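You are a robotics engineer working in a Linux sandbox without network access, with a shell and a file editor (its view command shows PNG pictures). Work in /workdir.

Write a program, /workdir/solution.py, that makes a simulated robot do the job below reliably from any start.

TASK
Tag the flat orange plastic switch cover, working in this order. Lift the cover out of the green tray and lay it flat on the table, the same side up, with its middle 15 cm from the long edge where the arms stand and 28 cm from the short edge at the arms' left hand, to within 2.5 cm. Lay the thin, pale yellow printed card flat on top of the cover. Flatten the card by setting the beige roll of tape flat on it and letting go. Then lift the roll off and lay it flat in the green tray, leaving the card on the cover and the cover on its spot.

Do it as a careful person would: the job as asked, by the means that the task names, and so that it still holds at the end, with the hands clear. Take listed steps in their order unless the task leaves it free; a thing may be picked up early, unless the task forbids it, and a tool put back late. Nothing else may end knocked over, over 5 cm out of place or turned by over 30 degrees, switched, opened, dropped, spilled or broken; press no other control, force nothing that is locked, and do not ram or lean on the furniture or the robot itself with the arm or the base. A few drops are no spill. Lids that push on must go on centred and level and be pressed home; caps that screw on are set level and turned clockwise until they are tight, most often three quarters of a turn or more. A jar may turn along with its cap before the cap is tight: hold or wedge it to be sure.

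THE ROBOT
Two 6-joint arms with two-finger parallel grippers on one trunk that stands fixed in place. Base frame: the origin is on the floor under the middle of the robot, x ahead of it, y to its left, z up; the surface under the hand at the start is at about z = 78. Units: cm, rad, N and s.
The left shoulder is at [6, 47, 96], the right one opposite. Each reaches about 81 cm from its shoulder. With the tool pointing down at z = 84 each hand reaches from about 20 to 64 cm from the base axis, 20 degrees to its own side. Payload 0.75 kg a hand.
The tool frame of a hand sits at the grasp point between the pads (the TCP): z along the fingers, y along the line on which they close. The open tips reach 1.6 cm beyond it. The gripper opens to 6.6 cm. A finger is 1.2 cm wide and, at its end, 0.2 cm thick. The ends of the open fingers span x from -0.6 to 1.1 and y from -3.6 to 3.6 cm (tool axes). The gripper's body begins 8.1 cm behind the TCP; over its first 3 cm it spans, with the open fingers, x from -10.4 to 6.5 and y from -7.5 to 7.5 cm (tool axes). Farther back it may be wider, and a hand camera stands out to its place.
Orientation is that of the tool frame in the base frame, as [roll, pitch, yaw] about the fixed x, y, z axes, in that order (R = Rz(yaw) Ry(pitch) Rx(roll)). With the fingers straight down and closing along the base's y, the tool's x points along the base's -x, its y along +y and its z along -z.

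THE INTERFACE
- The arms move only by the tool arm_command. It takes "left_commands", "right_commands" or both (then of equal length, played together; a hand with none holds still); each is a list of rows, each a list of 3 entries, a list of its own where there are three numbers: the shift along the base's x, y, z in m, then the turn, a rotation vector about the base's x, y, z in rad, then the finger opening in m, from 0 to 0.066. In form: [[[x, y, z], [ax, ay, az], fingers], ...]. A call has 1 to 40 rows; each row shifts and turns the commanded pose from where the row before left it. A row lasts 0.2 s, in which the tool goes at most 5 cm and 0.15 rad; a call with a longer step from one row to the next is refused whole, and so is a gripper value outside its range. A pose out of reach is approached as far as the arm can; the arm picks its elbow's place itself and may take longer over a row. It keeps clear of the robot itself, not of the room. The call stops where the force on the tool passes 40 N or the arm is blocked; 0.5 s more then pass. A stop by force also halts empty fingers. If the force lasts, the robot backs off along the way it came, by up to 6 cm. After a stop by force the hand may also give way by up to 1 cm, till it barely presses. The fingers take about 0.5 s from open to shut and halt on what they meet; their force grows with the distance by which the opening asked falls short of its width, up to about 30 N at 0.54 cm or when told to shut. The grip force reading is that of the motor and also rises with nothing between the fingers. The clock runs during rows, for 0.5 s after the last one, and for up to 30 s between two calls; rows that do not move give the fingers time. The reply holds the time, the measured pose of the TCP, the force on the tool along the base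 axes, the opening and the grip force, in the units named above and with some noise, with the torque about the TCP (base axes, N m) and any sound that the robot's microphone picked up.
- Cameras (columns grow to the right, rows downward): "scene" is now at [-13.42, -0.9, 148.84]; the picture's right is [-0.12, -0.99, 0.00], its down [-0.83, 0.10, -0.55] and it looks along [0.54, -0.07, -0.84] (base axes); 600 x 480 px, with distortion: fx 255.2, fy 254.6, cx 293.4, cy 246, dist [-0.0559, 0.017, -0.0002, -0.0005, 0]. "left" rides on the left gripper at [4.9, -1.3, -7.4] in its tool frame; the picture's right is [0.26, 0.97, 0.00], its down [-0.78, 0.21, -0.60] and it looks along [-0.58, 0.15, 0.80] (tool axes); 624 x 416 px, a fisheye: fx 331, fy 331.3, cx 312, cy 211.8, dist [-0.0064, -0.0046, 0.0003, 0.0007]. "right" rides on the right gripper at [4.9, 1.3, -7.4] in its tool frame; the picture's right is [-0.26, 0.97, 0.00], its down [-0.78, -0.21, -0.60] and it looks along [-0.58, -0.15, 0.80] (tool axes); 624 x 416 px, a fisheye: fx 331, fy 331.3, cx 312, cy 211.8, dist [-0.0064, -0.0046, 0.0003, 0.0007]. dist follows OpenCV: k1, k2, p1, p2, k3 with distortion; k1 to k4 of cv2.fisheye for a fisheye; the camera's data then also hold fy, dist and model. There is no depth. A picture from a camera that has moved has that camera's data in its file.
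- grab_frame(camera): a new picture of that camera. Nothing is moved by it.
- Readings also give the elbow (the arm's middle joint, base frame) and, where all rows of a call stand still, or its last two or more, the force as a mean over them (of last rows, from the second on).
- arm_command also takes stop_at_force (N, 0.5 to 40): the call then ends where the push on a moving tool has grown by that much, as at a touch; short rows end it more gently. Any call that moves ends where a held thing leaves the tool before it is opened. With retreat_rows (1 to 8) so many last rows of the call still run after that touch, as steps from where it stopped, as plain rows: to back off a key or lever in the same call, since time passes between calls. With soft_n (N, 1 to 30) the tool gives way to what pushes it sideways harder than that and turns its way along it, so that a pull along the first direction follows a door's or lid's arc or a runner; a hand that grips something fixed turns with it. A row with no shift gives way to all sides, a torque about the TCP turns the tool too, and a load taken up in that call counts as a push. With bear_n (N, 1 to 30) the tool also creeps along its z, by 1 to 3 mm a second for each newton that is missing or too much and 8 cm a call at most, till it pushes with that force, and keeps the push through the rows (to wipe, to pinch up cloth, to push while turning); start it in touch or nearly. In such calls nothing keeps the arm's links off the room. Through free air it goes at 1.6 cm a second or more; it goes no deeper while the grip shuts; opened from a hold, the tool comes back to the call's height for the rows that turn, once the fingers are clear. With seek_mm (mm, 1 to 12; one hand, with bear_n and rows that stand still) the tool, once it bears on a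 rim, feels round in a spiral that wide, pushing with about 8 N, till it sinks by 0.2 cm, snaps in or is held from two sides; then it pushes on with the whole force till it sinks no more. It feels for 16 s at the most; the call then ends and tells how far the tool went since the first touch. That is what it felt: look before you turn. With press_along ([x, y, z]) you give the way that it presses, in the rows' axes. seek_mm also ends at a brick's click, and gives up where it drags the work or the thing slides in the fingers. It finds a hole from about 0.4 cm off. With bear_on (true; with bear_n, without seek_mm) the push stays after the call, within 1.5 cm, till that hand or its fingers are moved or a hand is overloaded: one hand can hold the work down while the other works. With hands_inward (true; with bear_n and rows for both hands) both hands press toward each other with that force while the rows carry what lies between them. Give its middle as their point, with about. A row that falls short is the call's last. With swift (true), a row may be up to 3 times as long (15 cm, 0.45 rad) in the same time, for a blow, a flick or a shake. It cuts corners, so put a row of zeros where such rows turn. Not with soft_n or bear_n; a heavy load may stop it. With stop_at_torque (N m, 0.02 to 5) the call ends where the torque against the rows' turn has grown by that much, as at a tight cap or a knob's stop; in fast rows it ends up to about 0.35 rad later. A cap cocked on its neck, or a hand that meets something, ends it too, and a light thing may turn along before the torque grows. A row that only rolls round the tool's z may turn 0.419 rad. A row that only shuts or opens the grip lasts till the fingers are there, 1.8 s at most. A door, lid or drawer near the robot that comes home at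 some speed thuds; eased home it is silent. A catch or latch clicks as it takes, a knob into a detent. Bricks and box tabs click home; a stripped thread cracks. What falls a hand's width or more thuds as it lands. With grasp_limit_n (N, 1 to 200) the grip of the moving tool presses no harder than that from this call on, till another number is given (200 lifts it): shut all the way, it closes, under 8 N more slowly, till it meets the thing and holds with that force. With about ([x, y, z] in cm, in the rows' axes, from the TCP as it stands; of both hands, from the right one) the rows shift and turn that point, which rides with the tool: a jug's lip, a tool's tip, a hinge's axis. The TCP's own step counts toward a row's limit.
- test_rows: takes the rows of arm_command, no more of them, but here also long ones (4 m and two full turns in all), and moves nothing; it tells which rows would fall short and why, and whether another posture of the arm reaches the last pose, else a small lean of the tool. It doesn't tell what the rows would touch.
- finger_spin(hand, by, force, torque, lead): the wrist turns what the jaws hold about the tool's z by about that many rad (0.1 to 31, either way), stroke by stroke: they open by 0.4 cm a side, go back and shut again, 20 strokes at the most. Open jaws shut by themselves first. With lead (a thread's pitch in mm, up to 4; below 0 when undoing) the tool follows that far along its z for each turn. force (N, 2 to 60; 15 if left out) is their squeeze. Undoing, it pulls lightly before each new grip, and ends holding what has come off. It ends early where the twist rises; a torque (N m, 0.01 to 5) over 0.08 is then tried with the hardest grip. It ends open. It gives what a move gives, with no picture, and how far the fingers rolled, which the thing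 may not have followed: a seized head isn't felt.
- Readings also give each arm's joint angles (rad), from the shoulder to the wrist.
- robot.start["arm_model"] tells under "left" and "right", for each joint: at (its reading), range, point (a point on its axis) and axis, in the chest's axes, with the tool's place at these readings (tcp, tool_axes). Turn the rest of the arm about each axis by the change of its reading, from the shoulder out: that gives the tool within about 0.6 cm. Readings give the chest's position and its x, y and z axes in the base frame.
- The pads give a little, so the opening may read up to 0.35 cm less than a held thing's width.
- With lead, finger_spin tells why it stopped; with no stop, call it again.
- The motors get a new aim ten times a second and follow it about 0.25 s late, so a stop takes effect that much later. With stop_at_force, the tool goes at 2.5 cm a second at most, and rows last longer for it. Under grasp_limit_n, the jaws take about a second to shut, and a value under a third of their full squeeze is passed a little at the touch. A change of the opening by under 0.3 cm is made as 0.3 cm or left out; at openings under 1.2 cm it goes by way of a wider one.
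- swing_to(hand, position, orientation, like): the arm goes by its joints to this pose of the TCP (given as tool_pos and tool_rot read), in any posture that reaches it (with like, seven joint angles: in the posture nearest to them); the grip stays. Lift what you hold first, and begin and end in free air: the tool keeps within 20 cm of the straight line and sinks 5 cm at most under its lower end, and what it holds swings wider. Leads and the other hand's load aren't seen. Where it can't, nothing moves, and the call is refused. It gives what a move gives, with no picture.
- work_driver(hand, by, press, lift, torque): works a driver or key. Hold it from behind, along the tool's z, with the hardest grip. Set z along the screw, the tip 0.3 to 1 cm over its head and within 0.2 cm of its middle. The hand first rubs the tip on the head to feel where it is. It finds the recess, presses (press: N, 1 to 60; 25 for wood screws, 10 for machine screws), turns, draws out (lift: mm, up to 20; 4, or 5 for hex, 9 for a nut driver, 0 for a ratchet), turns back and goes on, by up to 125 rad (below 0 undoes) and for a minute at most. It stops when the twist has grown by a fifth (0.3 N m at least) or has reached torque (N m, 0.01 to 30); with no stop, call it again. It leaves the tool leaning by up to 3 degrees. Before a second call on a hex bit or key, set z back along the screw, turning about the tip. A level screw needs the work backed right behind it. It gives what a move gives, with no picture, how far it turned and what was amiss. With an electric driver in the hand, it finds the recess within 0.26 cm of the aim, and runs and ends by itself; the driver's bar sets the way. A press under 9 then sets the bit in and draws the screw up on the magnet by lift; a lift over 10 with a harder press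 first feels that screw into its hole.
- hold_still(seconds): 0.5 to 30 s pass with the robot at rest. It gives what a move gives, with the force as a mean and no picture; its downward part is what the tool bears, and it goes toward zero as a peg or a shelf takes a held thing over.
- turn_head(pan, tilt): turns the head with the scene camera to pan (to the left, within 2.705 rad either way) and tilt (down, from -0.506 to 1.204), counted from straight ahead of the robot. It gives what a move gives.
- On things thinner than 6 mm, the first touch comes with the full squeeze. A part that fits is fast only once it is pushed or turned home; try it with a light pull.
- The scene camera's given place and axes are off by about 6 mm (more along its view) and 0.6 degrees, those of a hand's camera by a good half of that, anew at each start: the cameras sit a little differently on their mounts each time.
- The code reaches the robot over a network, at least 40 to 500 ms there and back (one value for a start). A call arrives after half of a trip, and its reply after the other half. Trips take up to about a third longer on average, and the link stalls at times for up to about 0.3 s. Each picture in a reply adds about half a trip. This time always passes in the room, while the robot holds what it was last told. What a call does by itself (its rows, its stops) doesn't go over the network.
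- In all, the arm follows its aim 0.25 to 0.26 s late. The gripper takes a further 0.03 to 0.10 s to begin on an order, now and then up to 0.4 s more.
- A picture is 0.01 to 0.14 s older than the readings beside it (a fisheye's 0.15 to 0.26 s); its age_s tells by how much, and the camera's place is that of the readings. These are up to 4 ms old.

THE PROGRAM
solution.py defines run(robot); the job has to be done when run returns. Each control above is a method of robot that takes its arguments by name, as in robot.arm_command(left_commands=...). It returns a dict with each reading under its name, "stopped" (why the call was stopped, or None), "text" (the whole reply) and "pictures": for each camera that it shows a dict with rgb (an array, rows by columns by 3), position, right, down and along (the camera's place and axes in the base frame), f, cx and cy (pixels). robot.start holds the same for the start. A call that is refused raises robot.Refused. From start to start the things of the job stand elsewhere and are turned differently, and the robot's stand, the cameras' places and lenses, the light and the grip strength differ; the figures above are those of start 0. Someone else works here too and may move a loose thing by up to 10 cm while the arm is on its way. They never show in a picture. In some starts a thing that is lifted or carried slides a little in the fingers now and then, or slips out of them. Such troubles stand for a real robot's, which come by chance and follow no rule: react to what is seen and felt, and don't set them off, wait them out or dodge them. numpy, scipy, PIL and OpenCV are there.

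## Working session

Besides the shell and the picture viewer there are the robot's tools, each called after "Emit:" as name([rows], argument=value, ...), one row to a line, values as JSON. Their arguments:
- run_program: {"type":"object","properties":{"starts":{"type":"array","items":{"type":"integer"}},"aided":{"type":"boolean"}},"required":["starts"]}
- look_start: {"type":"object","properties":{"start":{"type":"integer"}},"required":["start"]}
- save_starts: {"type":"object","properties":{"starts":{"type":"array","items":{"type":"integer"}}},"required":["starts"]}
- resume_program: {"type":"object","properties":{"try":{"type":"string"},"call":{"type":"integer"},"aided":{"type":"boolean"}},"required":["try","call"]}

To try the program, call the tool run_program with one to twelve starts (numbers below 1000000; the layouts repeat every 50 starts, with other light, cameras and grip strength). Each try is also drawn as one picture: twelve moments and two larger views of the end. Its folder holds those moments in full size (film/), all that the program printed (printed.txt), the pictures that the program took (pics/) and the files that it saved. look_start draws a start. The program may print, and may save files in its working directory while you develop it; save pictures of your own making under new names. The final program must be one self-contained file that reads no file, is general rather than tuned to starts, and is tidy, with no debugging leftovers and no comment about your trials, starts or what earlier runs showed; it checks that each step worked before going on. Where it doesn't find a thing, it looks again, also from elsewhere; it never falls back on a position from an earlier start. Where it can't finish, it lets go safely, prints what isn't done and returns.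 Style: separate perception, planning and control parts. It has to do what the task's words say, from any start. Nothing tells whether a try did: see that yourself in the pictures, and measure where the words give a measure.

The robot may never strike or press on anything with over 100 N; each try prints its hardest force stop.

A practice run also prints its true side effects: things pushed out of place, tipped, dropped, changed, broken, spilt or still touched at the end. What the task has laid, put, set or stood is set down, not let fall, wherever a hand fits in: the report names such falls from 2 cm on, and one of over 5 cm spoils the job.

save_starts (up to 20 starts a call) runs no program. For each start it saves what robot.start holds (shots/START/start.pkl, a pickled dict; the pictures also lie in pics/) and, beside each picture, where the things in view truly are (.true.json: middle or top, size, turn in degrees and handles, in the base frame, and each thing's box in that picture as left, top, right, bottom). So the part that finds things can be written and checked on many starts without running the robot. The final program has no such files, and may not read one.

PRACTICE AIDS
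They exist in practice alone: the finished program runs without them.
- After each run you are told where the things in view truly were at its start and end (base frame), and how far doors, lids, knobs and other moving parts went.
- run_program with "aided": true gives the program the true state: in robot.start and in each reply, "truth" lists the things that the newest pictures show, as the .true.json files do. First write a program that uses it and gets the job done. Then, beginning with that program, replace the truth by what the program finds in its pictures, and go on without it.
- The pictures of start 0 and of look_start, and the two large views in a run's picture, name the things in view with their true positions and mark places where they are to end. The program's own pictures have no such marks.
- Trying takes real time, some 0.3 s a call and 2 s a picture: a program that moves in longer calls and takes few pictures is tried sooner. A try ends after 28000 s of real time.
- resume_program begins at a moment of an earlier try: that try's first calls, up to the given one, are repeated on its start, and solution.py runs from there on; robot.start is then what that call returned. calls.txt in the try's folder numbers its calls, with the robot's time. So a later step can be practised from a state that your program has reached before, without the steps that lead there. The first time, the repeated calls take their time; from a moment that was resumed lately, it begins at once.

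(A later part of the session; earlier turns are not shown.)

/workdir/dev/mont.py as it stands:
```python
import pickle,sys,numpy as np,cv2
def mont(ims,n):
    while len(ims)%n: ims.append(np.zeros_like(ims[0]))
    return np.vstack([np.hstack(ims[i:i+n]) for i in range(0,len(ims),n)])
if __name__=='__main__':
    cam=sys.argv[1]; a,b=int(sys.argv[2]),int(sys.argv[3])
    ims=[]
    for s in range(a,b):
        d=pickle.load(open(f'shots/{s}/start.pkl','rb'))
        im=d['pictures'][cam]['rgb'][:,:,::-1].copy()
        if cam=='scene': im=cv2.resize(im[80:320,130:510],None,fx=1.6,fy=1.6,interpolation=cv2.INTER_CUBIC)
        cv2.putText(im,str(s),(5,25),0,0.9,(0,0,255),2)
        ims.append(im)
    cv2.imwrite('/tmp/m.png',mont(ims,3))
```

View /tmp/m.png

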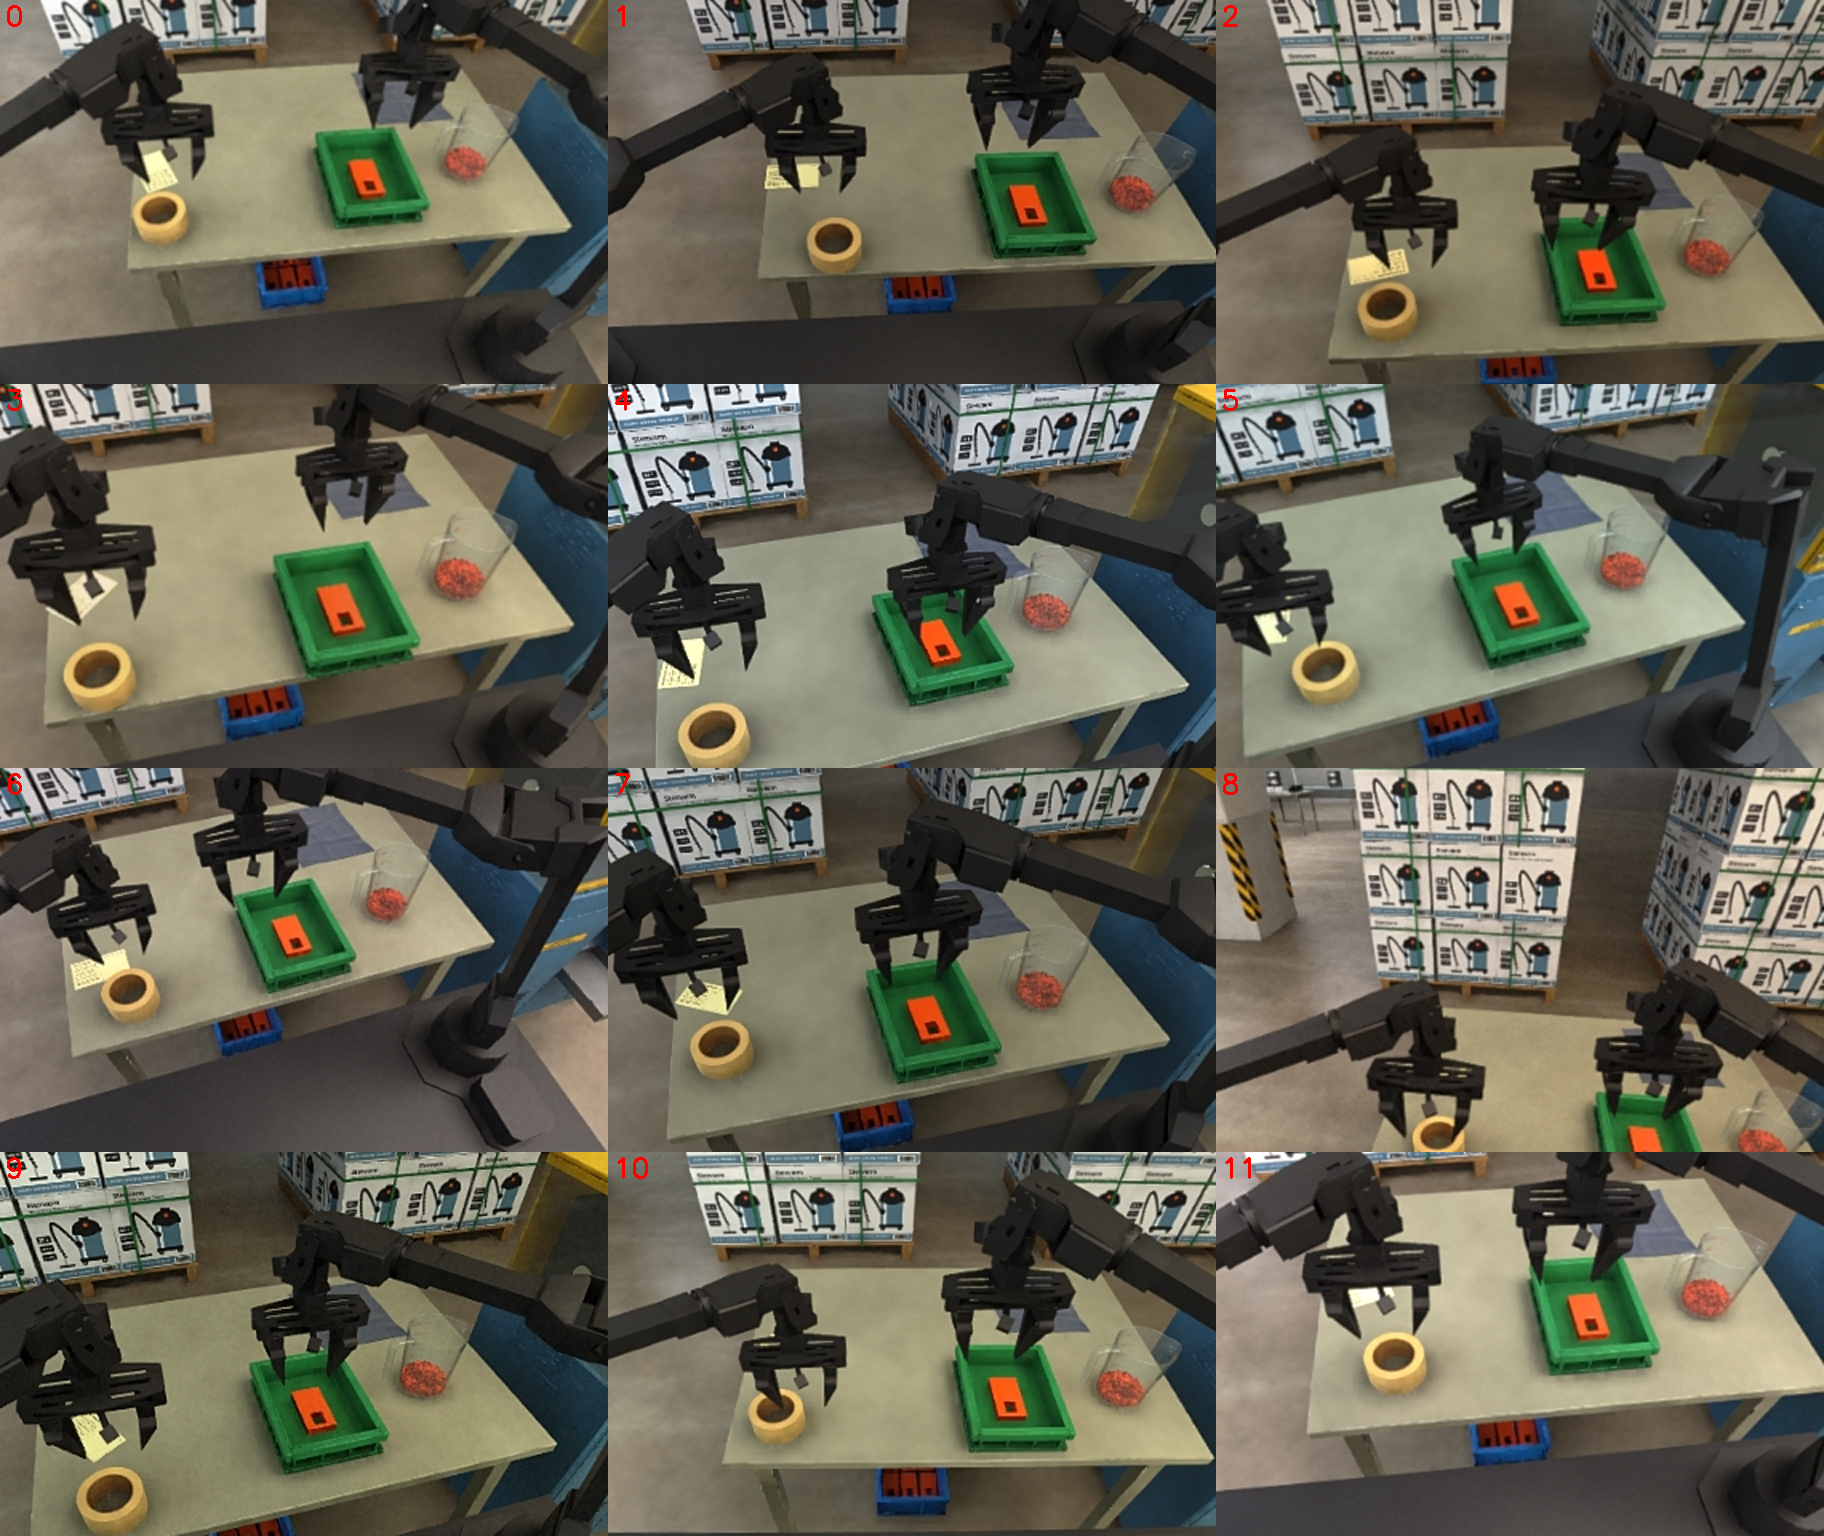

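```bash
cd /workdir; python3 dev/mont.py left 0 12; cp /tmp/m.png /tmp/m1.png; python3 dev/mont.py right 0 6
```

```text
(no output)
```

View /tmp/m1.png

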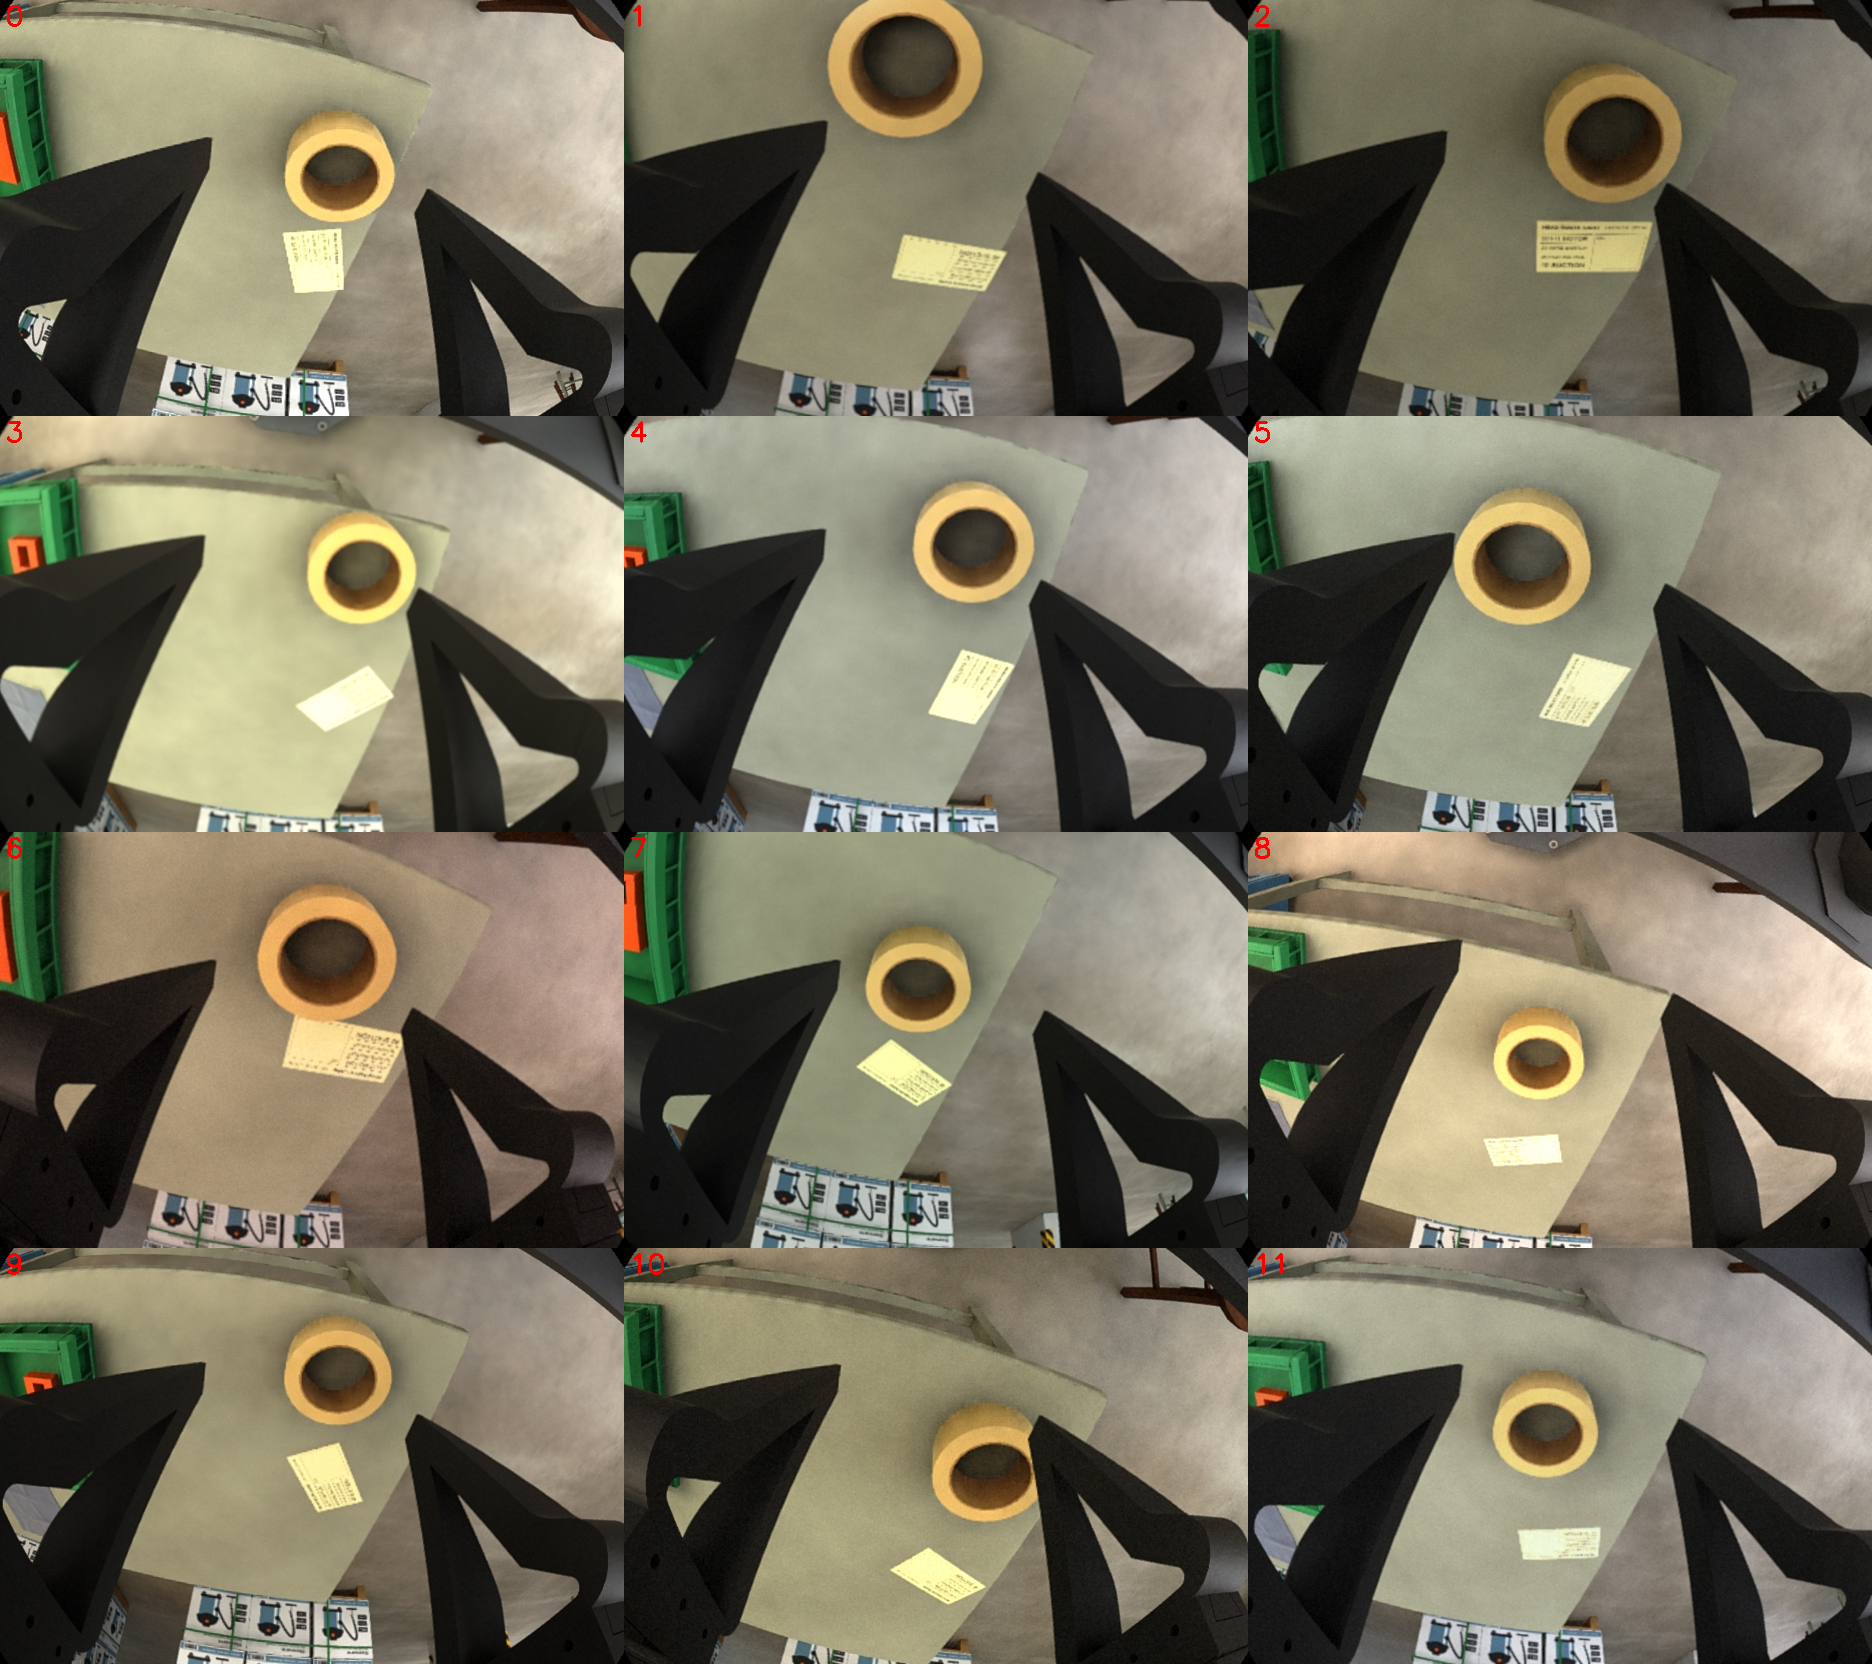

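View /tmp/m.png

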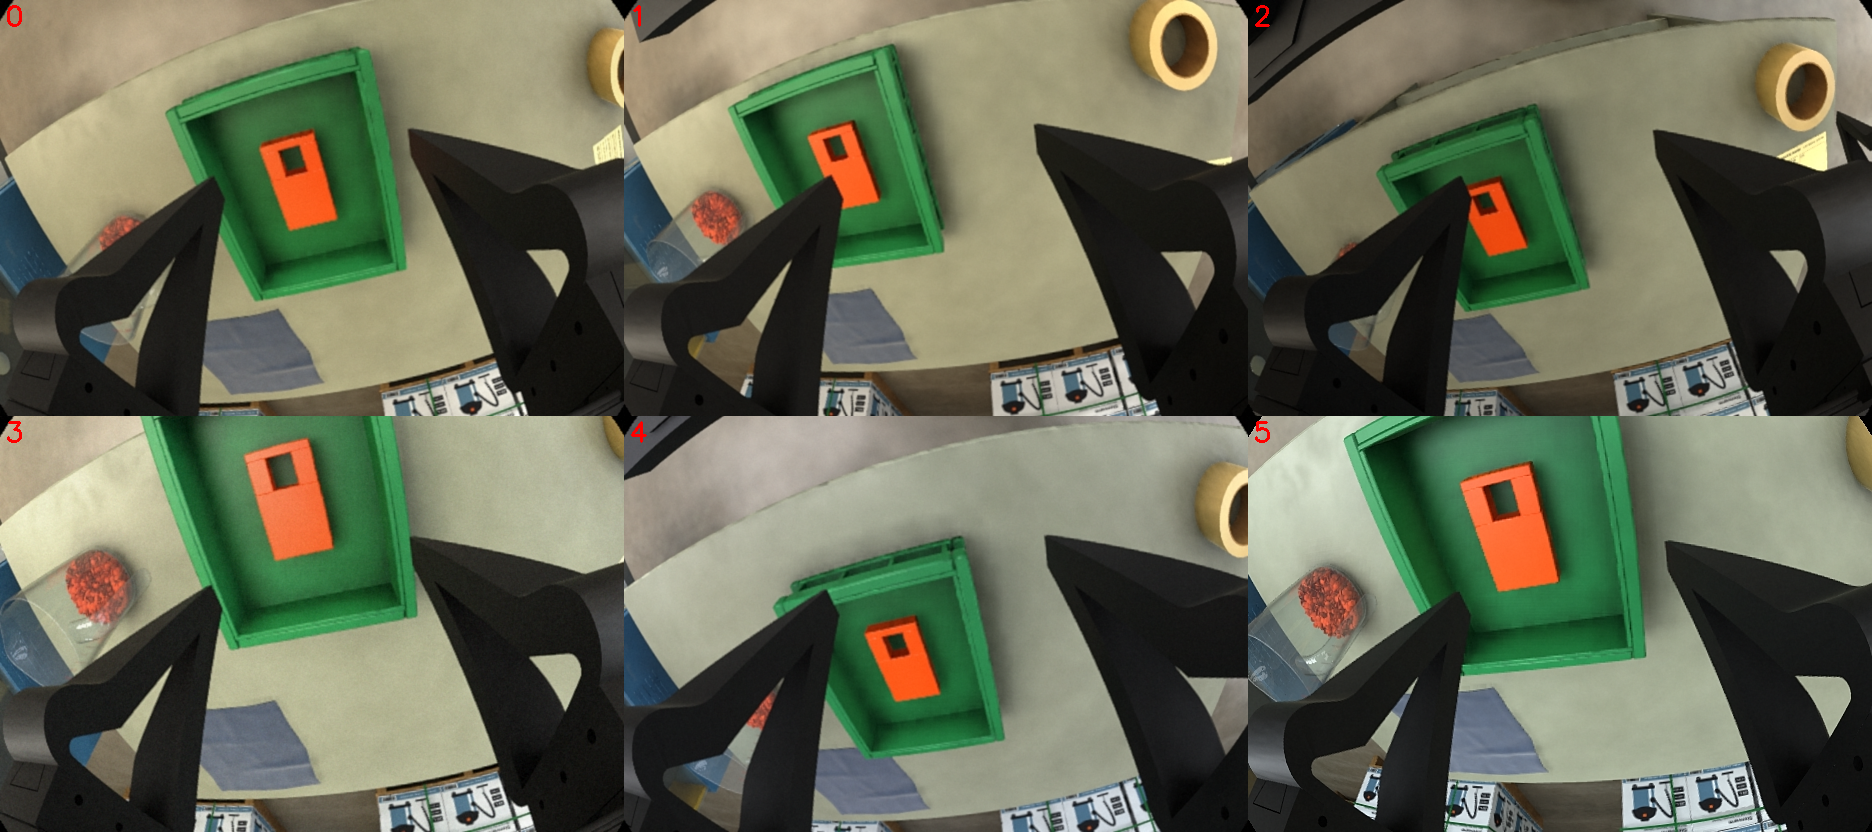

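```bash
cd /workdir; cat > dev/lib0.py <<'E'
import json,pickle,numpy as np,cv2
from scipy.spatial.transform import Rotation as Rot
from scipy.optimize import least_squares
def load(s):
    d=pickle.load(open(f'/workdir/shots/{s}/start.pkl','rb'))
    tr={c:json.load(open(f'/workdir/shots/{s}/pics/000_{c}.true.json'))['things'] for c in ['scene','left','right']}
    return d,tr
def camRT(p):
    R=np.array([p['right'],p['down'],p['along']],float).T
    u,_,vt=np.linalg.svd(R); return u@vt,np.array(p['position'],float)
def proj(p,P,R=None,t=None):
    if R is None: R,t=camRT(p)
    q=(np.asarray(P,float)-t)@R
    k=p['dist']
    if p['model']=='fisheye':
        r=np.hypot(q[...,0],q[...,1])+1e-12; th=np.arctan2(r,q[...,2])
        td=th*(1+k[0]*th**2+k[1]*th**4+k[2]*th**6+k[3]*th**8)
        x,y=q[...,0]/r*td,q[...,1]/r*td
    else:
        a,b=q[...,0]/q[...,2],q[...,1]/q[...,2]; r2=a*a+b*b
        g=1+k[0]*r2+k[1]*r2**2+k[4]*r2**3
        x=a*g+2*k[2]*a*b+k[3]*(r2+2*a*a); y=b*g+k[2]*(r2+2*b*b)+2*k[3]*a*b
    return np.stack([p['f']*x+p['cx'],p['fy']*y+p['cy']],-1)
def boxpts(t):
    c=np.array(t['centre']);s=np.array(t['size'])/2
    R=Rot.from_euler('z',t['yaw'],degrees=True).as_matrix()
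    return np.array([c+R@(s*[a,b,e]) for a in(-1,1) for b in (-1,1) for e in (-1,1)])
E
cat > dev/t1.py <<'E'
from lib0 import *
np.set_printoptions(precision=2,suppress=True,linewidth=200)
for s in range(30):
    d,tr=load(s)
    out=[]
    for c in ['scene','left','right']:
        p=d['pictures'][c]; R0,t0=camRT(p)
        th=[t for t in tr[c] if 'box' in t and t['name'] in('blank switch cover','head route card','moulder good tray','tape roll')]
        def pts(t):
            if t['name']=='tape roll':
                a=np.linspace(0,6.283,60); return np.vstack([np.c_[t['centre'][0]+5.5*np.cos(a),t['centre'][1]+5.5*np.sin(a),a*0+z] for z in (78,82.8)])
            return boxpts(t)
        def res(x):
            R=Rot.from_rotvec(x[:3]).as_matrix()@R0; r=[]
            for t in th:
                u=proj(p,pts(t),R,t0+x[3:])
                b=np.r_[u.min(0),u.max(0)]; w=np.array([(0<t['box'][i]<(620 if i%2==0 else 414)) for i in range(4)])
                if t['box'][0]<-10 or t['box'][2]>630: w=w*0
                r+=list((b-t['box'])*w)
            return np.r_[r,x[3:]*(1.0),x[:3]*5]
        f=least_squares(res,np.zeros(6),loss='soft_l1')
        out.append(f"{c[0]} rot{np.degrees(f.x[:3])} t{f.x[3:]} e{np.abs(f.fun[:-6]).max():.1f}")
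    print(s,' | '.join(out))
E
cd dev; python3 t1.py
```

```text
0 s rot[-0.51 -0.01  0.08] t[-0.02 -0.47  0.09] e5.3 | l rot[-1.9  -1.22  0.59] t[-0.15  0.14 -0.19] e0.4 | r rot[ 2.53  1.97 -2.28] t[-1.88  0.34  1.39] e26.1
1 s rot[-0.16  0.15  0.06] t[-0.33  0.05  0.79] e0.9 | l rot[ 1.6  -2.63  0.5 ] t[-0.47  0.14 -1.68] e0.5 | r rot[-1.54 -2.8   0.93] t[-2.3   0.2  -1.38] e35.7
2 s rot[-0.55 -0.43 -0.34] t[-0.   -0.07 -0.74] e0.6 | l rot[2.84 1.58 2.09] t[ 0.61 -0.07 -0.8 ] e0.7 | r rot[ 2.69  0.28 -2.74] t[-1.08  1.48  1.13] e19.9
3 s rot[-0.23  0.03 -0.1 ] t[-1.14 -0.04  0.67] e0.7 | l rot[-1.1   2.99 -3.87] t[ 0.39  0.69 -0.45] e30.7 | r rot[  1.1  -10.07   0.07] t[-5.9  -0.93 -2.65] e3.9
4 s rot[-0.56  0.22 -0.08] t[-0.28  0.32  0.41] e4.4 | l rot[-1.    1.32 -1.97] t[ 0.51  0.57 -0.73] e46.5 | r rot[ 1.51  3.94 -2.1 ] t[0.35 0.07 1.37] e1.3
5 s rot[0.01 0.05 0.31] t[-0.31 -0.28  0.12] e3.1 | l rot[ 1.63 -0.77 -3.05] t[ 0.25 -0.18 -0.33] e0.3 | r rot[ -0.51 -10.59   1.85] t[-3.83 -1.48 -2.13] e0.9
6 s rot[ 0.31 -0.5  -0.52] t[ 0.14  0.08 -0.12] e0.7 | l rot[ 2.13 -1.22  1.96] t[-0.09 -1.3   0.05] e3.3 | r rot[-2.   -0.79 -3.91] t[-0.38  2.89  0.24] e19.8
7 s rot[-0.14 -0.86 -0.03] t[-0.78  0.25 -0.09] e1.2 | l rot[-0.61 -4.37  4.46] t[-0.27  0.02 -0.3 ] e1.0 | r rot[-3.04 -1.52 -1.97] t[0.45 3.66 0.04] e9.7
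8 s rot[-0.67  0.18  0.11] t[0.01 0.06 0.11] e0.6 | l rot[3.38 4.76 0.58] t[ 1.13 -1.28  0.68] e0.7 | r rot[ 0.12 -1.35 -2.41] t[0.6  0.93 0.43] e12.2
9 s rot[ 0.35 -0.41  0.49] t[-0.59 -0.62 -0.38] e7.9 | l rot[-0.64 -5.29 -1.24] t[-0.24 -0.54 -0.86] e41.1 | r rot[ 4.41 -0.46 -0.11] t[-1.03 -1.86  0.48] e62.7
10 s rot[0.54 0.21 0.47] t[-0.09 -0.01  0.23] e0.5 | l rot[-0.37  2.12  1.25] t[-0.31 -0.31  0.58] e7.8 | r rot[-2.58  0.74 -0.72] t[1.22 3.18 0.01] e11.0
11 s rot[ 0.15 -0.17  0.13] t[-0.87 -0.43 -0.14] e12.0 | l rot[-0.13 -0.04  0.77] t[ 0.65 -0.15 -0.67] e50.4 | r rot[ 4.33 -0.99 -1.52] t[-0.85 -0.71  0.95] e29.2
12 s rot[ 0.1  -0.72  0.29] t[-1.46 -0.23 -0.35] e14.8 | l rot[-0.95  3.83  2.58] t[ 0.12 -0.22  1.  ] e1.0 | r rot[-2.98 -0.13 -1.13] t[1.16 2.11 0.33] e10.9
13 s rot[-0.03 -1.1   0.52] t[-1.76 -0.25  0.25] e4.3 | l rot[ 0.66 -3.69  3.49] t[ 0.29 -0.95 -1.64] e51.3 | r rot[-5.33 -1.33 -2.42] t[0.47 3.43 0.63] e59.7
14 s rot[-1.23 -0.36 -0.03] t[ 0.44  0.02 -0.83] e2.7 | l rot[-0.97  0.92  0.81] t[0.08 0.42 0.11] e0.5 | r rot[-1.53  0.15  3.2 ] t[ 0.57 -1.1   0.79] e0.9
15 s rot[ 0.54 -0.42 -0.27] t[ 0.24 -0.12 -0.74] e0.9 | l rot[ 2.19  0.17 -2.06] t[ 0.27  0.2  -0.02] e0.2 | r rot[-1.53  1.6  -5.74] t[0.89 3.6  1.47] e9.1
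16 s rot[ 0.36 -0.08  0.27] t[-0.73 -0.72 -0.42] e14.4 | l rot[ 2.15 -0.08 -1.41] t[ 0.03 -0.34 -0.09] e0.5 | r rot[-8.23  4.19 -1.96] t[4.   7.93 0.49] e7.8
17 s rot[0.18 0.22 0.39] t[-0.88  0.07  0.39] e2.3 | l rot[-0.94  1.23 -0.15] t[ 0.27  0.08 -0.86] e53.0 | r rot[-0.27 -0.62 -2.19] t[0.44 2.27 1.12] e11.5
18 s rot[ 0.3  -0.46 -1.22] t[-1.31  0.04  0.56] e2.4 | l rot[ 1.01 -0.89  0.27] t[-0.18  0.16  0.26] e4.8 | r rot[-2.47  0.34 -0.47] t[ 0.52  1.21 -0.3 ] e46.4
19 s rot[ 0.2  -0.77 -0.15] t[-0.95 -0.35 -0.17] e8.8 | l rot[-2.82  1.32 -2.62] t[ 0.33  0.25 -0.16] e40.8 | r rot[ 0.56  2.13 -0.93] t[0.48 1.   0.34] e25.7
20 s rot[-0.43 -0.47 -0.36] t[-0.15 -0.09 -0.65] e2.0 | l rot[-0.17 -2.81  4.78] t[-0.   -0.38 -0.65] e0.5 | r rot[-2.31  1.19 -0.35] t[ 0.99  2.88 -0.34] e13.6
21 s rot[-0.01 -0.12  0.96] t[-0.79 -0.2  -0.34] e10.0 | l rot[-2.55  3.39  4.37] t[0.36 0.07 0.26] e50.5 | r rot[ 1.13  3.35 -1.04] t[ 0.32 -0.13  1.71] e0.8
22 s rot[-0.89  0.71  0.  ] t[-0.24  0.15  0.31] e5.8 | l rot[-3.65  1.58  4.39] t[-0.4  -0.09  0.53] e0.2 | r rot[-3.95 -0.45  2.35] t[-0.08 -0.66 -0.34] e41.3
23 s rot[ 0.1  -0.64 -0.19] t[-0.3  -0.43  0.43] e8.1 | l rot[ 0.35 -2.35  2.88] t[ 0.14 -0.39 -0.52] e59.1 | r rot[ 5.2 -0.1 -6.1] t[-1.38  0.69  3.37] e8.3
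24 s rot[-0.68  0.18  0.04] t[-0.6  -0.12  0.31] e0.5 | l rot[-1.57 -4.87 -0.03] t[-1.18  0.74 -2.21] e22.6 | r rot[-0.52  1.47 -7.86] t[-0.34  4.15  0.58] e23.2
25 s rot[-0.59 -0.87 -0.05] t[-0.05  0.36 -0.35] e4.1 | l rot[2.66 0.92 1.87] t[ 0.25  0.14 -0.1 ] e0.5 | r rot[-2.47  4.82 -3.94] t[0.86 1.07 0.84] e2.5
26 s rot[ 0.3  -0.05  0.58] t[ 0.46 -0.38 -0.67] e3.4 | l rot[-0.44  2.71 -3.18] t[ 1.1  -0.27  0.14] e3.0 | r rot[ 1.64 -0.    2.24] t[ 0.51 -0.87  0.68] e1.6
27 s rot[-0.55 -0.16  0.02] t[-0.05 -0.15 -0.24] e1.0 | l rot[ 1.91  2.37 -1.93] t[-0.03  0.26  0.18] e1.1 | r rot[-1.65 -2.9   1.15] t[-0.5   0.03 -0.39] e54.2
28 s rot[ 0.03 -0.41  0.83] t[-0.53 -0.59 -0.79] e7.3 | l rot[-1.39 -1.43  0.07] t[-0.11 -0.05 -0.76] e36.3 | r rot[ 3.96  3.27 -0.78] t[-0.72  0.39  1.57] e26.8
29 s rot[ 0.01  0.6  -0.08] t[ 0.21 -0.16 -0.57] e1.0 | l rot[-3.2  -1.13  4.43] t[-1.17 -0.22 -0.19] e1.7 | r rot[-3.68 -3.58 -3.64] t[-0.11  2.1  -0.75] e31.1
```

```bash
cd /workdir; cat > dev/base0.py <<'E'
import numpy as np, cv2, pickle
from scipy.spatial.transform import Rotation as Rot
np.set_printoptions(precision=2,suppress=True,linewidth=200)
def frame(z,y):
    z=np.array(z,float);z/=np.linalg.norm(z);y=np.array(y,float);y-=z*(y@z);y/=np.linalg.norm(y)
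    return np.c_[np.cross(y,z),y,z]
DOWN=frame([0,0,-1],[0,1,0])
def rz(d): return Rot.from_euler('z',d,degrees=True).as_matrix()
class Bot:
    def __init__(s,robot):
        s.r=robot; s.last=robot.start; s.log=[]; s.w={h:robot.start[h+'_gripper_width'] for h in('left','right')}
        s.cmd={h:s.pose(h) for h in('left','right')}
    def pose(s,h):
        return np.array(s.last[h+'_tool_pos'],float),Rot.from_euler('xyz',s.last[h+'_tool_rot']).as_matrix()
    def take(s,r,tag=''):
        if 'left_tool_pos' in r: s.last=r
        s.log.append((tag,r)); return r
    def rows(s,h,p,R=None,w=None,step=3.0,turn=0.12,still=0,fromcmd=True):
        p0,R0=s.cmd[h] if fromcmd else s.pose(h)
        R=R0 if R is None else R
        if w is not None: s.w[h]=w
        d=np.array(p,float)-p0; rv=Rot.from_matrix(R@R0.T).as_rotvec()
        n=max(1,int(np.ceil(max(np.linalg.norm(d)/step,np.linalg.norm(rv)/turn))))
        W=min(0.066,s.w[h]/100)
        return [[list(d/n/100),list(rv/n),W]]*n+[[[0,0,0],[0,0,0],W]]*still,(np.array(p,float),R)
    def go(s,h,p,R=None,w=None,step=3.0,turn=0.12,still=0,tag='',**kw):
        rows,c=s.rows(h,p,R,w,step,turn,still)
        for i in range(0,len(rows),40):
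            r=s.take(s.r.arm_command(**{h+'_commands':rows[i:i+40]},**kw),tag)
            if r['stopped']: break
        s.cmd[h]=c
        q,Q=s.pose(h)
        print(f"{tag} t={r['time']:.1f} {h} cmd{c[0]} err{q-c[0]} rot{np.degrees(Rot.from_matrix(Q@c[1].T).as_rotvec())} F{np.array(r[h+'_force'])} w={r[h+'_gripper_width']} ff={r[h+'_finger_force']} q{np.array(r[h+'_joint angles'])} pics={list(r.get('pictures',{}))} stop={r['stopped']}")
        if r['stopped']: s.cmd[h]=s.pose(h)
        return r
    def grab(s,c,tag=''):
        return s.take(s.r.grab_frame(camera=c),tag)
    def save(s):
        pickle.dump([('start',s.r.start)]+s.log,open('log.pkl','wb'))
E
cat > dev/e1.py <<'E'
def run(robot):
    b=Bot(robot)
    print(robot.start.keys()); print([m for m in dir(robot) if not m.startswith('_')])
    p,R=b.pose('left')
    r=b.go('left',p,still=2,tag='zero'); print(r.keys()); print(r['text'])
    b.go('left',p,still=2,tag='zero')
    b.go('left',p+[5,0,0]); b.go('left',p); b.go('left',p+[0,5,0]); b.go('left',p); b.go('left',p+[0,0,5]); b.go('left',p)
    b.go('left',p+[0.3,0,0]);b.go('left',p+[0.6,0,0]);b.go('left',p+[0.9,0,0]);b.go('left',p+[1.2,0,0])
    r=b.grab('left'); print(r.keys()); print(r['text'])
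    rows,_=b.rows('left',[90,0,90]); r=robot.test_rows(left_commands=rows); print(r)
    b.go('left',[50,15,100],DOWN)
    b.grab('left')
    H=frame([0,-1,0],[0,0,1])
    for Hh in (H,frame([0,-1,0],[0,0,-1])):
        rows,_=b.rows('left',[52,8,98],Hh); print(robot.test_rows(left_commands=rows)['text'])
    b.go('left',[52,8,98],H)
    b.grab('left'); b.grab('scene')
    b.go('right',[45,-12,104],frame([0,1,-0.2],[1,0,0]))
    b.grab('right'); b.grab('scene')
    b.go('left',[52,8,98],H,w=0,still=3)
    b.grab('right'); b.grab('left'); b.grab('scene')
    b.save()
E
cat dev/base0.py dev/e1.py > solution.py
```

```text
(no output)
```

Emit:
run_program(starts=[0], aided=true)

```text
start 0: the program ran to its end; ended at 29 s after 28 calls; force stops 0; side effects: none; picture: runs/003_start0/film.png
truly, at the start (base frame, cm): blank switch cover middle [52.9, -35.0, 79.7], turned 0.0 degrees; moulder table top [55.0, -30.0, 78.0], turned 0.0 degrees; head route card middle [63.1, 14.9, 78.0], turned 21.0 degrees; tape roll middle [45.8, 12.5, 80.4], turned 174.0 degrees; moulder good tray top [52.9, -35.0, 78.8], turned 0.0 degrees; moulder good tray middle [52.9, -35.0, 81.0], turned 0.0 degrees; measuring jug middle [55.9, -60.0, 85.2], turned 90.0 degrees
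truly, at the end (base frame, cm): blank switch cover middle [52.9, -35.0, 79.7], turned 0.0 degrees; moulder table top [55.0, -30.0, 78.0], turned 0.0 degrees; head route card middle [63.1, 14.9, 78.0], turned 21.0 degrees; tape roll middle [45.8, 12.5, 80.4], turned 174.0 degrees; moulder good tray top [52.9, -35.0, 78.8], turned 0.0 degrees; moulder good tray middle [52.9, -35.0, 81.0], turned 0.0 degrees
 -0.05  0.32] rot[-0.4  -0.29  0.  ] F[-14.4  17.6  -9.1] w=6.59 ff=0.1 q[0.93 0.54 0.   0.85 0.   1.76 0.93] pics=[] stop=None
dict_keys(['stopped', 'text', 'taken', 'truth', 'pictures'])
taken
{'stopped': None, 'text': 'left hand would fall short: row 3, 4, 5, 6, 7, 8, 9, 10, 11, 12, 13, 14, 15, 16, 17, 18, 19 (row 3: the arm is stretched; short by 2.8 cm and 0.0 rad; no clear posture reaches the last pose from here)', 'left hand would fall short': 'row 3, 4, 5, 6, 7, 8, 9, 10, 11, 12, 13, 14, 15, 16, 17, 18, 19 (row 3: the arm is stretched; short by 2.8 cm and 0.0 rad; no clear posture reaches the last pose from here)', 'truth': [{'name': 'blank switch cover', 'centre': [52.9, -35.0, 79.7], 'size': [11.0, 6.0, 1.8], 'yaw': 0.0, 'tilt': 0, 'foot_top_z': [78.8, 80.6]}, {'name': 'moulder table', 'top': [55.0, -30.0, 78.0], 'size': [34.0, 90.0], 'yaw': 0.0}, {'name': 'head route card', 'centre': [63.1, 14.9, 78.0], 'size': [12.7, 7.6, 0.0], 'yaw': 21.0, 'tilt': 0, 'foot_top_z': [78.0, 78.0]}, {'name': 'tape roll', 'centre': [45.8, 12.5, 80.4], 'size': [11.0, 11.0, 4.8], 'yaw': 174.0, 'tilt': 0, 'foot_top_z': [78.0, 82.8]}, {'name': 'moulder good tray', 'top': [52.9, -35.0, 78.8], 'size': [22.0, 16.0], 'yaw': 0.0}, {'name': 'moulder good tray', 'centre': [52.9, -35.0, 81.0], 'size': [26.0, 20.0, 6.0], 'yaw': 0.0, 'tilt': 0, 'foot_top_z': [78.0, 84.0]}, {'name': 'measuring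 jug', 'centre': [55.9, -60.0, 85.2], 'size': [17.3, 12.0, 14.5], 'yaw': 90.0, 'tilt': 0, 'foot_top_z': [78.0, 92.5], 'handles': [[55.9, -52.0, 86.0]]}], 'pictures': {}}
 t=16.8 left cmd[ 50.  15. 100.] err[-0.15  0.23  0.35] rot[-0.61 -0.17 -0.03] F[-23.1  16.6  -8.3] w=6.59 ff=0.1 q[0.62 0.74 0.   0.62 0.01 1.77 0.62] pics=[] stop=None
left hand would fall short: row 2, 3, 4, 5, 6, 7, 8, 9, 10, 11, 12, 13, 14, 15, 16, 17, 18, 19, 20, 21, 22, 23, 24, 25, 26, 27 (row 2: the arm is stretched; short by 0.5 cm and 0.122 rad; another posture of the arm reaches the last pose)
every row is in reach
 t=19.1 left cmd[52.  8. 98.] err[-2.05  6.88  2.3 ] rot[   0.26 -123.63 -122.36] F[-11.1   7.5  -1.6] w=6.59 ff=0.1 q[0.61 0.93 0.   0.27 0.06 2.   0.71] pics=[] stop=None
 t=24.2 right cmd[ 45. -12. 104.] err[ 0.32 -0.15 -0.27] rot[-2.07  0.54 -0.12] F[8.2 0.9 1.8] w=6.59 ff=0.0 q[0.37 0.34 0.   1.71 1.53 1.14 1.15] pics=[] stop=None
 t=27.2 left cmd[52.  8. 98.] err[-2.04  6.88  2.27] rot[   0.25 -123.26 -122.05] F[-3.1  0.5  2.6] w=0.0 ff=23.5 q[0.61 0.96 0.   0.21 0.06 2.03 0.72] pics=[] stop=None
```

```bash
cd /workdir; ls runs/003_start0 runs/003_start0/pics runs/003_start0/film; head -c 5500 runs/003_start0/printed.txt; echo; cat runs/003_start0/calls.txt | cut -c1-200 | head -40
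```

```text
runs/003_start0:
calls.txt
film
film.png
log.pkl
pics
printed.txt
solution.py

runs/003_start0/film:
00_0s.png
01_5s.png
02_5s.png
03_11s.png
04_17s.png
05_17s.png
06_20s.png
07_20s.png
08_25s.png
09_29s.png
10_29s.png
11_29s.png

runs/003_start0/pics:
000_left.json
000_left.png
000_right.json
000_right.png
000_scene.json
000_scene.png
015_left.json
015_left.png
019_left.json
019_left.png
023_left.json
023_left.png
024_scene.json
024_scene.png
026_right.json
026_right.png
027_scene.json
027_scene.png
029_right.json
029_right.png
030_left.json
030_left.png
031_scene.json
031_scene.png
dict_keys(['stopped', 'text', 'time', 'left_tool_pos', 'left_tool_rot', 'left_force', 'left_torque', 'left_gripper_width', 'left_finger_force', 'left_joint angles', 'left_elbow', 'right_tool_pos', 'right_tool_rot', 'right_force', 'right_torque', 'right_gripper_width', 'right_finger_force', 'right_joint angles', 'right_elbow', 'chest position', 'chest axes', 'head pan, tilt', 'truth', 'pictures', 'arm_model'])
['Refused', 'start']
zero t=1.3 left cmd[ 34.72   7.07 103.84] err[ 0.   -0.01  0.01] rot[0. 0. 0.] F[-4.1  5.  -3.3] w=6.59 ff=0.1 q[0.95 0.51 0.   0.91 0.   1.74 0.95] pics=[] stop=None
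dict_keys(['stopped', 'text', 'time', 'left_tool_pos', 'left_tool_rot', 'left_force', 'left_mean force', 'left_torque', 'left_gripper_width', 'left_finger_force', 'left_joint angles', 'left_elbow', 'right_tool_pos', 'right_tool_rot', 'right_force', 'right_mean force', 'right_torque', 'right_gripper_width', 'right_finger_force', 'right_joint angles', 'right_elbow', "left joints allow a turn about the tool's z of", 'chest position', 'chest axes', 'head pan, tilt', 'truth', 'pictures'])
time: 1.3
left_tool_pos: [34.72, 7.06, 103.85]
left_tool_rot: [3.131, -0.007, 3.14]
left_force: [-4.1, 5.0, -3.3]
left_mean force: [-3.9, 5.15, -3.59]
left_torque: [-0.13, -0.04, 0.02]
left_gripper_width: 6.59
left_finger_force: 0.1
left_joint angles: [0.948, 0.508, 0.0, 0.913, 0.0, 1.735, 0.946]
left_elbow: [17.61, 30.89, 119.32]
right_tool_pos: [41.86, -30.68, 105.03]
right_tool_rot: [-3.135, -0.01, -3.14]
right_force: [1.1, -0.2, 1.0]
right_mean force: [0.82, -0.06, 0.76]
right_torque: [0.04, 0.04, 0.01]
right_gripper_width: 6.59
right_finger_force: 0.1
right_joint angles: [0.428, 0.124, 0.0, 1.447, -0.002, 1.583, 0.426]
right_elbow: [14.8, -43.0, 125.01]
left joints allow a turn about the tool's z of: [4.014, -2.094]
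chest position: [-0.01, -0.01, 96.0]
chest axes: [[1.0, 0.0, 0.0], [0.0, 1.0, 0.0], [0.0, 0.0, 1.0]]
head pan, tilt: [-0.124, 0.993]
zero t=2.7 left cmd[ 34.72   7.07 103.84] err[ 0.01 -0.01  0.02] rot[0. 0. 0.] F[-3.5  5.1 -3. ] w=6.59 ff=0.1 q[0.95 0.51 0.   0.91 0.   1.74 0.95] pics=[] stop=None
 t=3.9 left cmd[ 39.72   7.07 103.84] err[-0.45  0.02  0.55] rot[-0.52 -0.29  0.13] F[-16.5  21.3 -10.3] w=6.59 ff=0.1 q[0.88 0.67 0.   0.62 0.   1.86 0.87] pics=[] stop=None
 t=5.1 left cmd[ 34.72   7.07 103.84] err[ 0.14 -0.15 -1.12] rot[ 1.2   0.8  -0.02] F[ 15.4 -22.    7.3] w=6.59 ff=0.0 q[0.95 0.53 0.   0.91 0.   1.74 0.94] pics=[] stop=None
 t=6.3 left cmd[ 34.72  12.07 103.84] err[ 0.03 -0.22 -0.81] rot[0.92 0.8  0.1 ] F[ 13.2 -17.6   6. ] w=6.59 ff=0.1 q[0.89 0.36 0.   1.18 0.   1.64 0.88] pics=[] stop=None
 t=7.5 left cmd[ 34.72   7.07 103.84] err[-0.07  0.44  0.56] rot[-0.52 -0.4   0.  ] F[-12.1  17.8  -9.6] w=6.59 ff=0.0 q[0.94 0.48 0.   0.94 0.   1.72 0.94] pics=[] stop=None
 t=8.8 left cmd[ 34.72   7.07 108.84] err[0.05 0.17 0.59] rot[-0.52 -0.4  -0.11] F[-13.9  19.5 -12.2] w=6.59 ff=0.1 q[0.94 0.58 0.   0.59 0.   1.97 0.94] pics=[] stop=None
 t=10.0 left cmd[ 34.72   7.07 103.84] err[ 0.25 -0.12 -1.12] rot[ 1.32  0.86 -0.02] F[ 16.9 -22.7   7.2] w=6.59 ff=0.1 q[0.95 0.54 0.   0.9  0.   1.75 0.94] pics=[] stop=None
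 t=11.0 left cmd[ 35.02   7.07 103.84] err[-0.04 -0.11 -1.09] rot[ 1.2   0.8  -0.02] F[-2.8  2.5 -6.4] w=6.59 ff=0.0 q[0.94 0.54 0.   0.9  0.   1.74 0.94] pics=[] stop=None
 t=12.0 left cmd[ 35.32   7.07 103.84] err[-0.1  -0.17 -0.68] rot[ 0.57  0.4  -0.01] F[-5.5  6.4 -8.8] w=6.59 ff=0.0 q[0.94 0.54 0.   0.89 0.   1.74 0.94] pics=[] stop=None
 t=13.0 left cmd[ 35.62   7.07 103.84] err[-0.1  -0.09 -0.3 ] rot[ 0.17  0.11 -0.  ] F[-9.4 11.4 -9.3] w=6.59 ff=0.0 q[0.94 0.54 0.   0.87 0.   1.75 0.93] pics=[] stop=None
 t=14.0 left cmd[ 35.92   7.07 103.84] err[-0.08 -0.05  0.32] rot[-0.4  -0.29  0.  ] F[-14.4  17.6  -9.1] w=6.59 ff=0.1 q[0.93 0.54 0.   0.85 0.   1.76 0.93] pics=[] stop=None
dict_keys(['stopped', 'text', 'taken', 'truth', 'pictures'])
taken
{'stopped': None, 'text': 'left hand would fall short: row 3, 4, 5, 6, 7, 8, 9, 10, 11, 12, 13, 14, 15, 16, 17, 18, 19 (row 3: the arm is stretched; short by 2.8 cm and 0.0 rad; no clear posture reaches the last pose from here)', 'left hand would fall short': 'row 3, 4, 5, 6, 7, 8, 9, 10, 11, 12, 13, 14, 15, 16, 17, 18, 19 (row 3: the arm is stretched; short by 2.8 cm and 0.0 rad; no clear posture reaches the last pose from here)', 'truth': [{'name': 'blank switch cover', 'centre': [52.9, -35.0, 79.7], 'size': [11.0, 6.0, 1.8], 'yaw': 0.0, 'tilt': 0, 'foot_top_z': [78.8, 80.6]}, {'name': 'moulder table', 'top': [55.0, -30.0, 78.0], 'size': [34.0, 90.0], 'yaw': 0.0}, {'name': 'head route card', 'centre': [63.1, 14.9, 78.0], 'size': [12.7, 7.6, 0.0], 'yaw': 21.0, 'tilt': 0, 'foot_top_z': [78.0, 78.0]}, {'name': 'tape roll', 'centre': [45.8, 12.5, 80.4], 'size': [11.0, 11.0, 4.8], 'yaw': 174.0, 'tilt': 0, 'foot_top_z': [78.0, 82.8]}, {'name': 'moulder good tray', 'top': [52.9, -35.0, 78.8], 'size': [22.0, 16.0], 'yaw': 0.0}, {'name':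 'moulder good tray', 'centre': [52.9, -35.0, 81.0], 'size': [26.0, 20.0, 6.0], 'yaw': 0.0, 'tilt': 0, 'foot_top_z': [78.0, 84.0]}, {'name': 'measuring jug', 'centre': [55.9, -60.0, 85.2], 'size': [17.3, 12.0, 14.5], 'yaw': 90.0, 'tilt': 0, 'foot_top_z': [78.0, 92.5], 'handles': [[55.9, -52.0, 86.0]]}], 'pictures': {}}
 t=16.8 left cmd[ 50.  15. 100.] err[-0.15  0.23  0.35] rot[-0.61 -0.17 -0.03] F[-23.1  16.6  -8.3] w=6.59 ff=0.1 q[0.62 0.74 0.   0.62 0.01 1.77 0.62] pics=[] stop=None
left hand would fall short: row 2, 
1 1.3 s arm_command
2 2.7 s arm_command
3 3.9 s arm_command
4 5.1 s arm_command
5 6.3 s arm_command
6 7.5 s arm_command
7 8.8 s arm_command
8 10.0 s arm_command
9 11.0 s arm_command
10 12.0 s arm_command
11 13.0 s arm_command
12 14.0 s arm_command
13 14.3 s grab_frame
14 14.8 s test_rows
15 16.8 s arm_command
16 17.1 s grab_frame
17 17.6 s test_rows
18 17.9 s test_rows
19 19.1 s arm_command
20 19.4 s grab_frame
21 19.9 s grab_frame
22 24.2 s arm_command
23 24.6 s grab_frame
24 25.1 s grab_frame
25 27.2 s arm_command
26 27.6 s grab_frame
27 28.0 s grab_frame
28 28.5 s grab_frame
```

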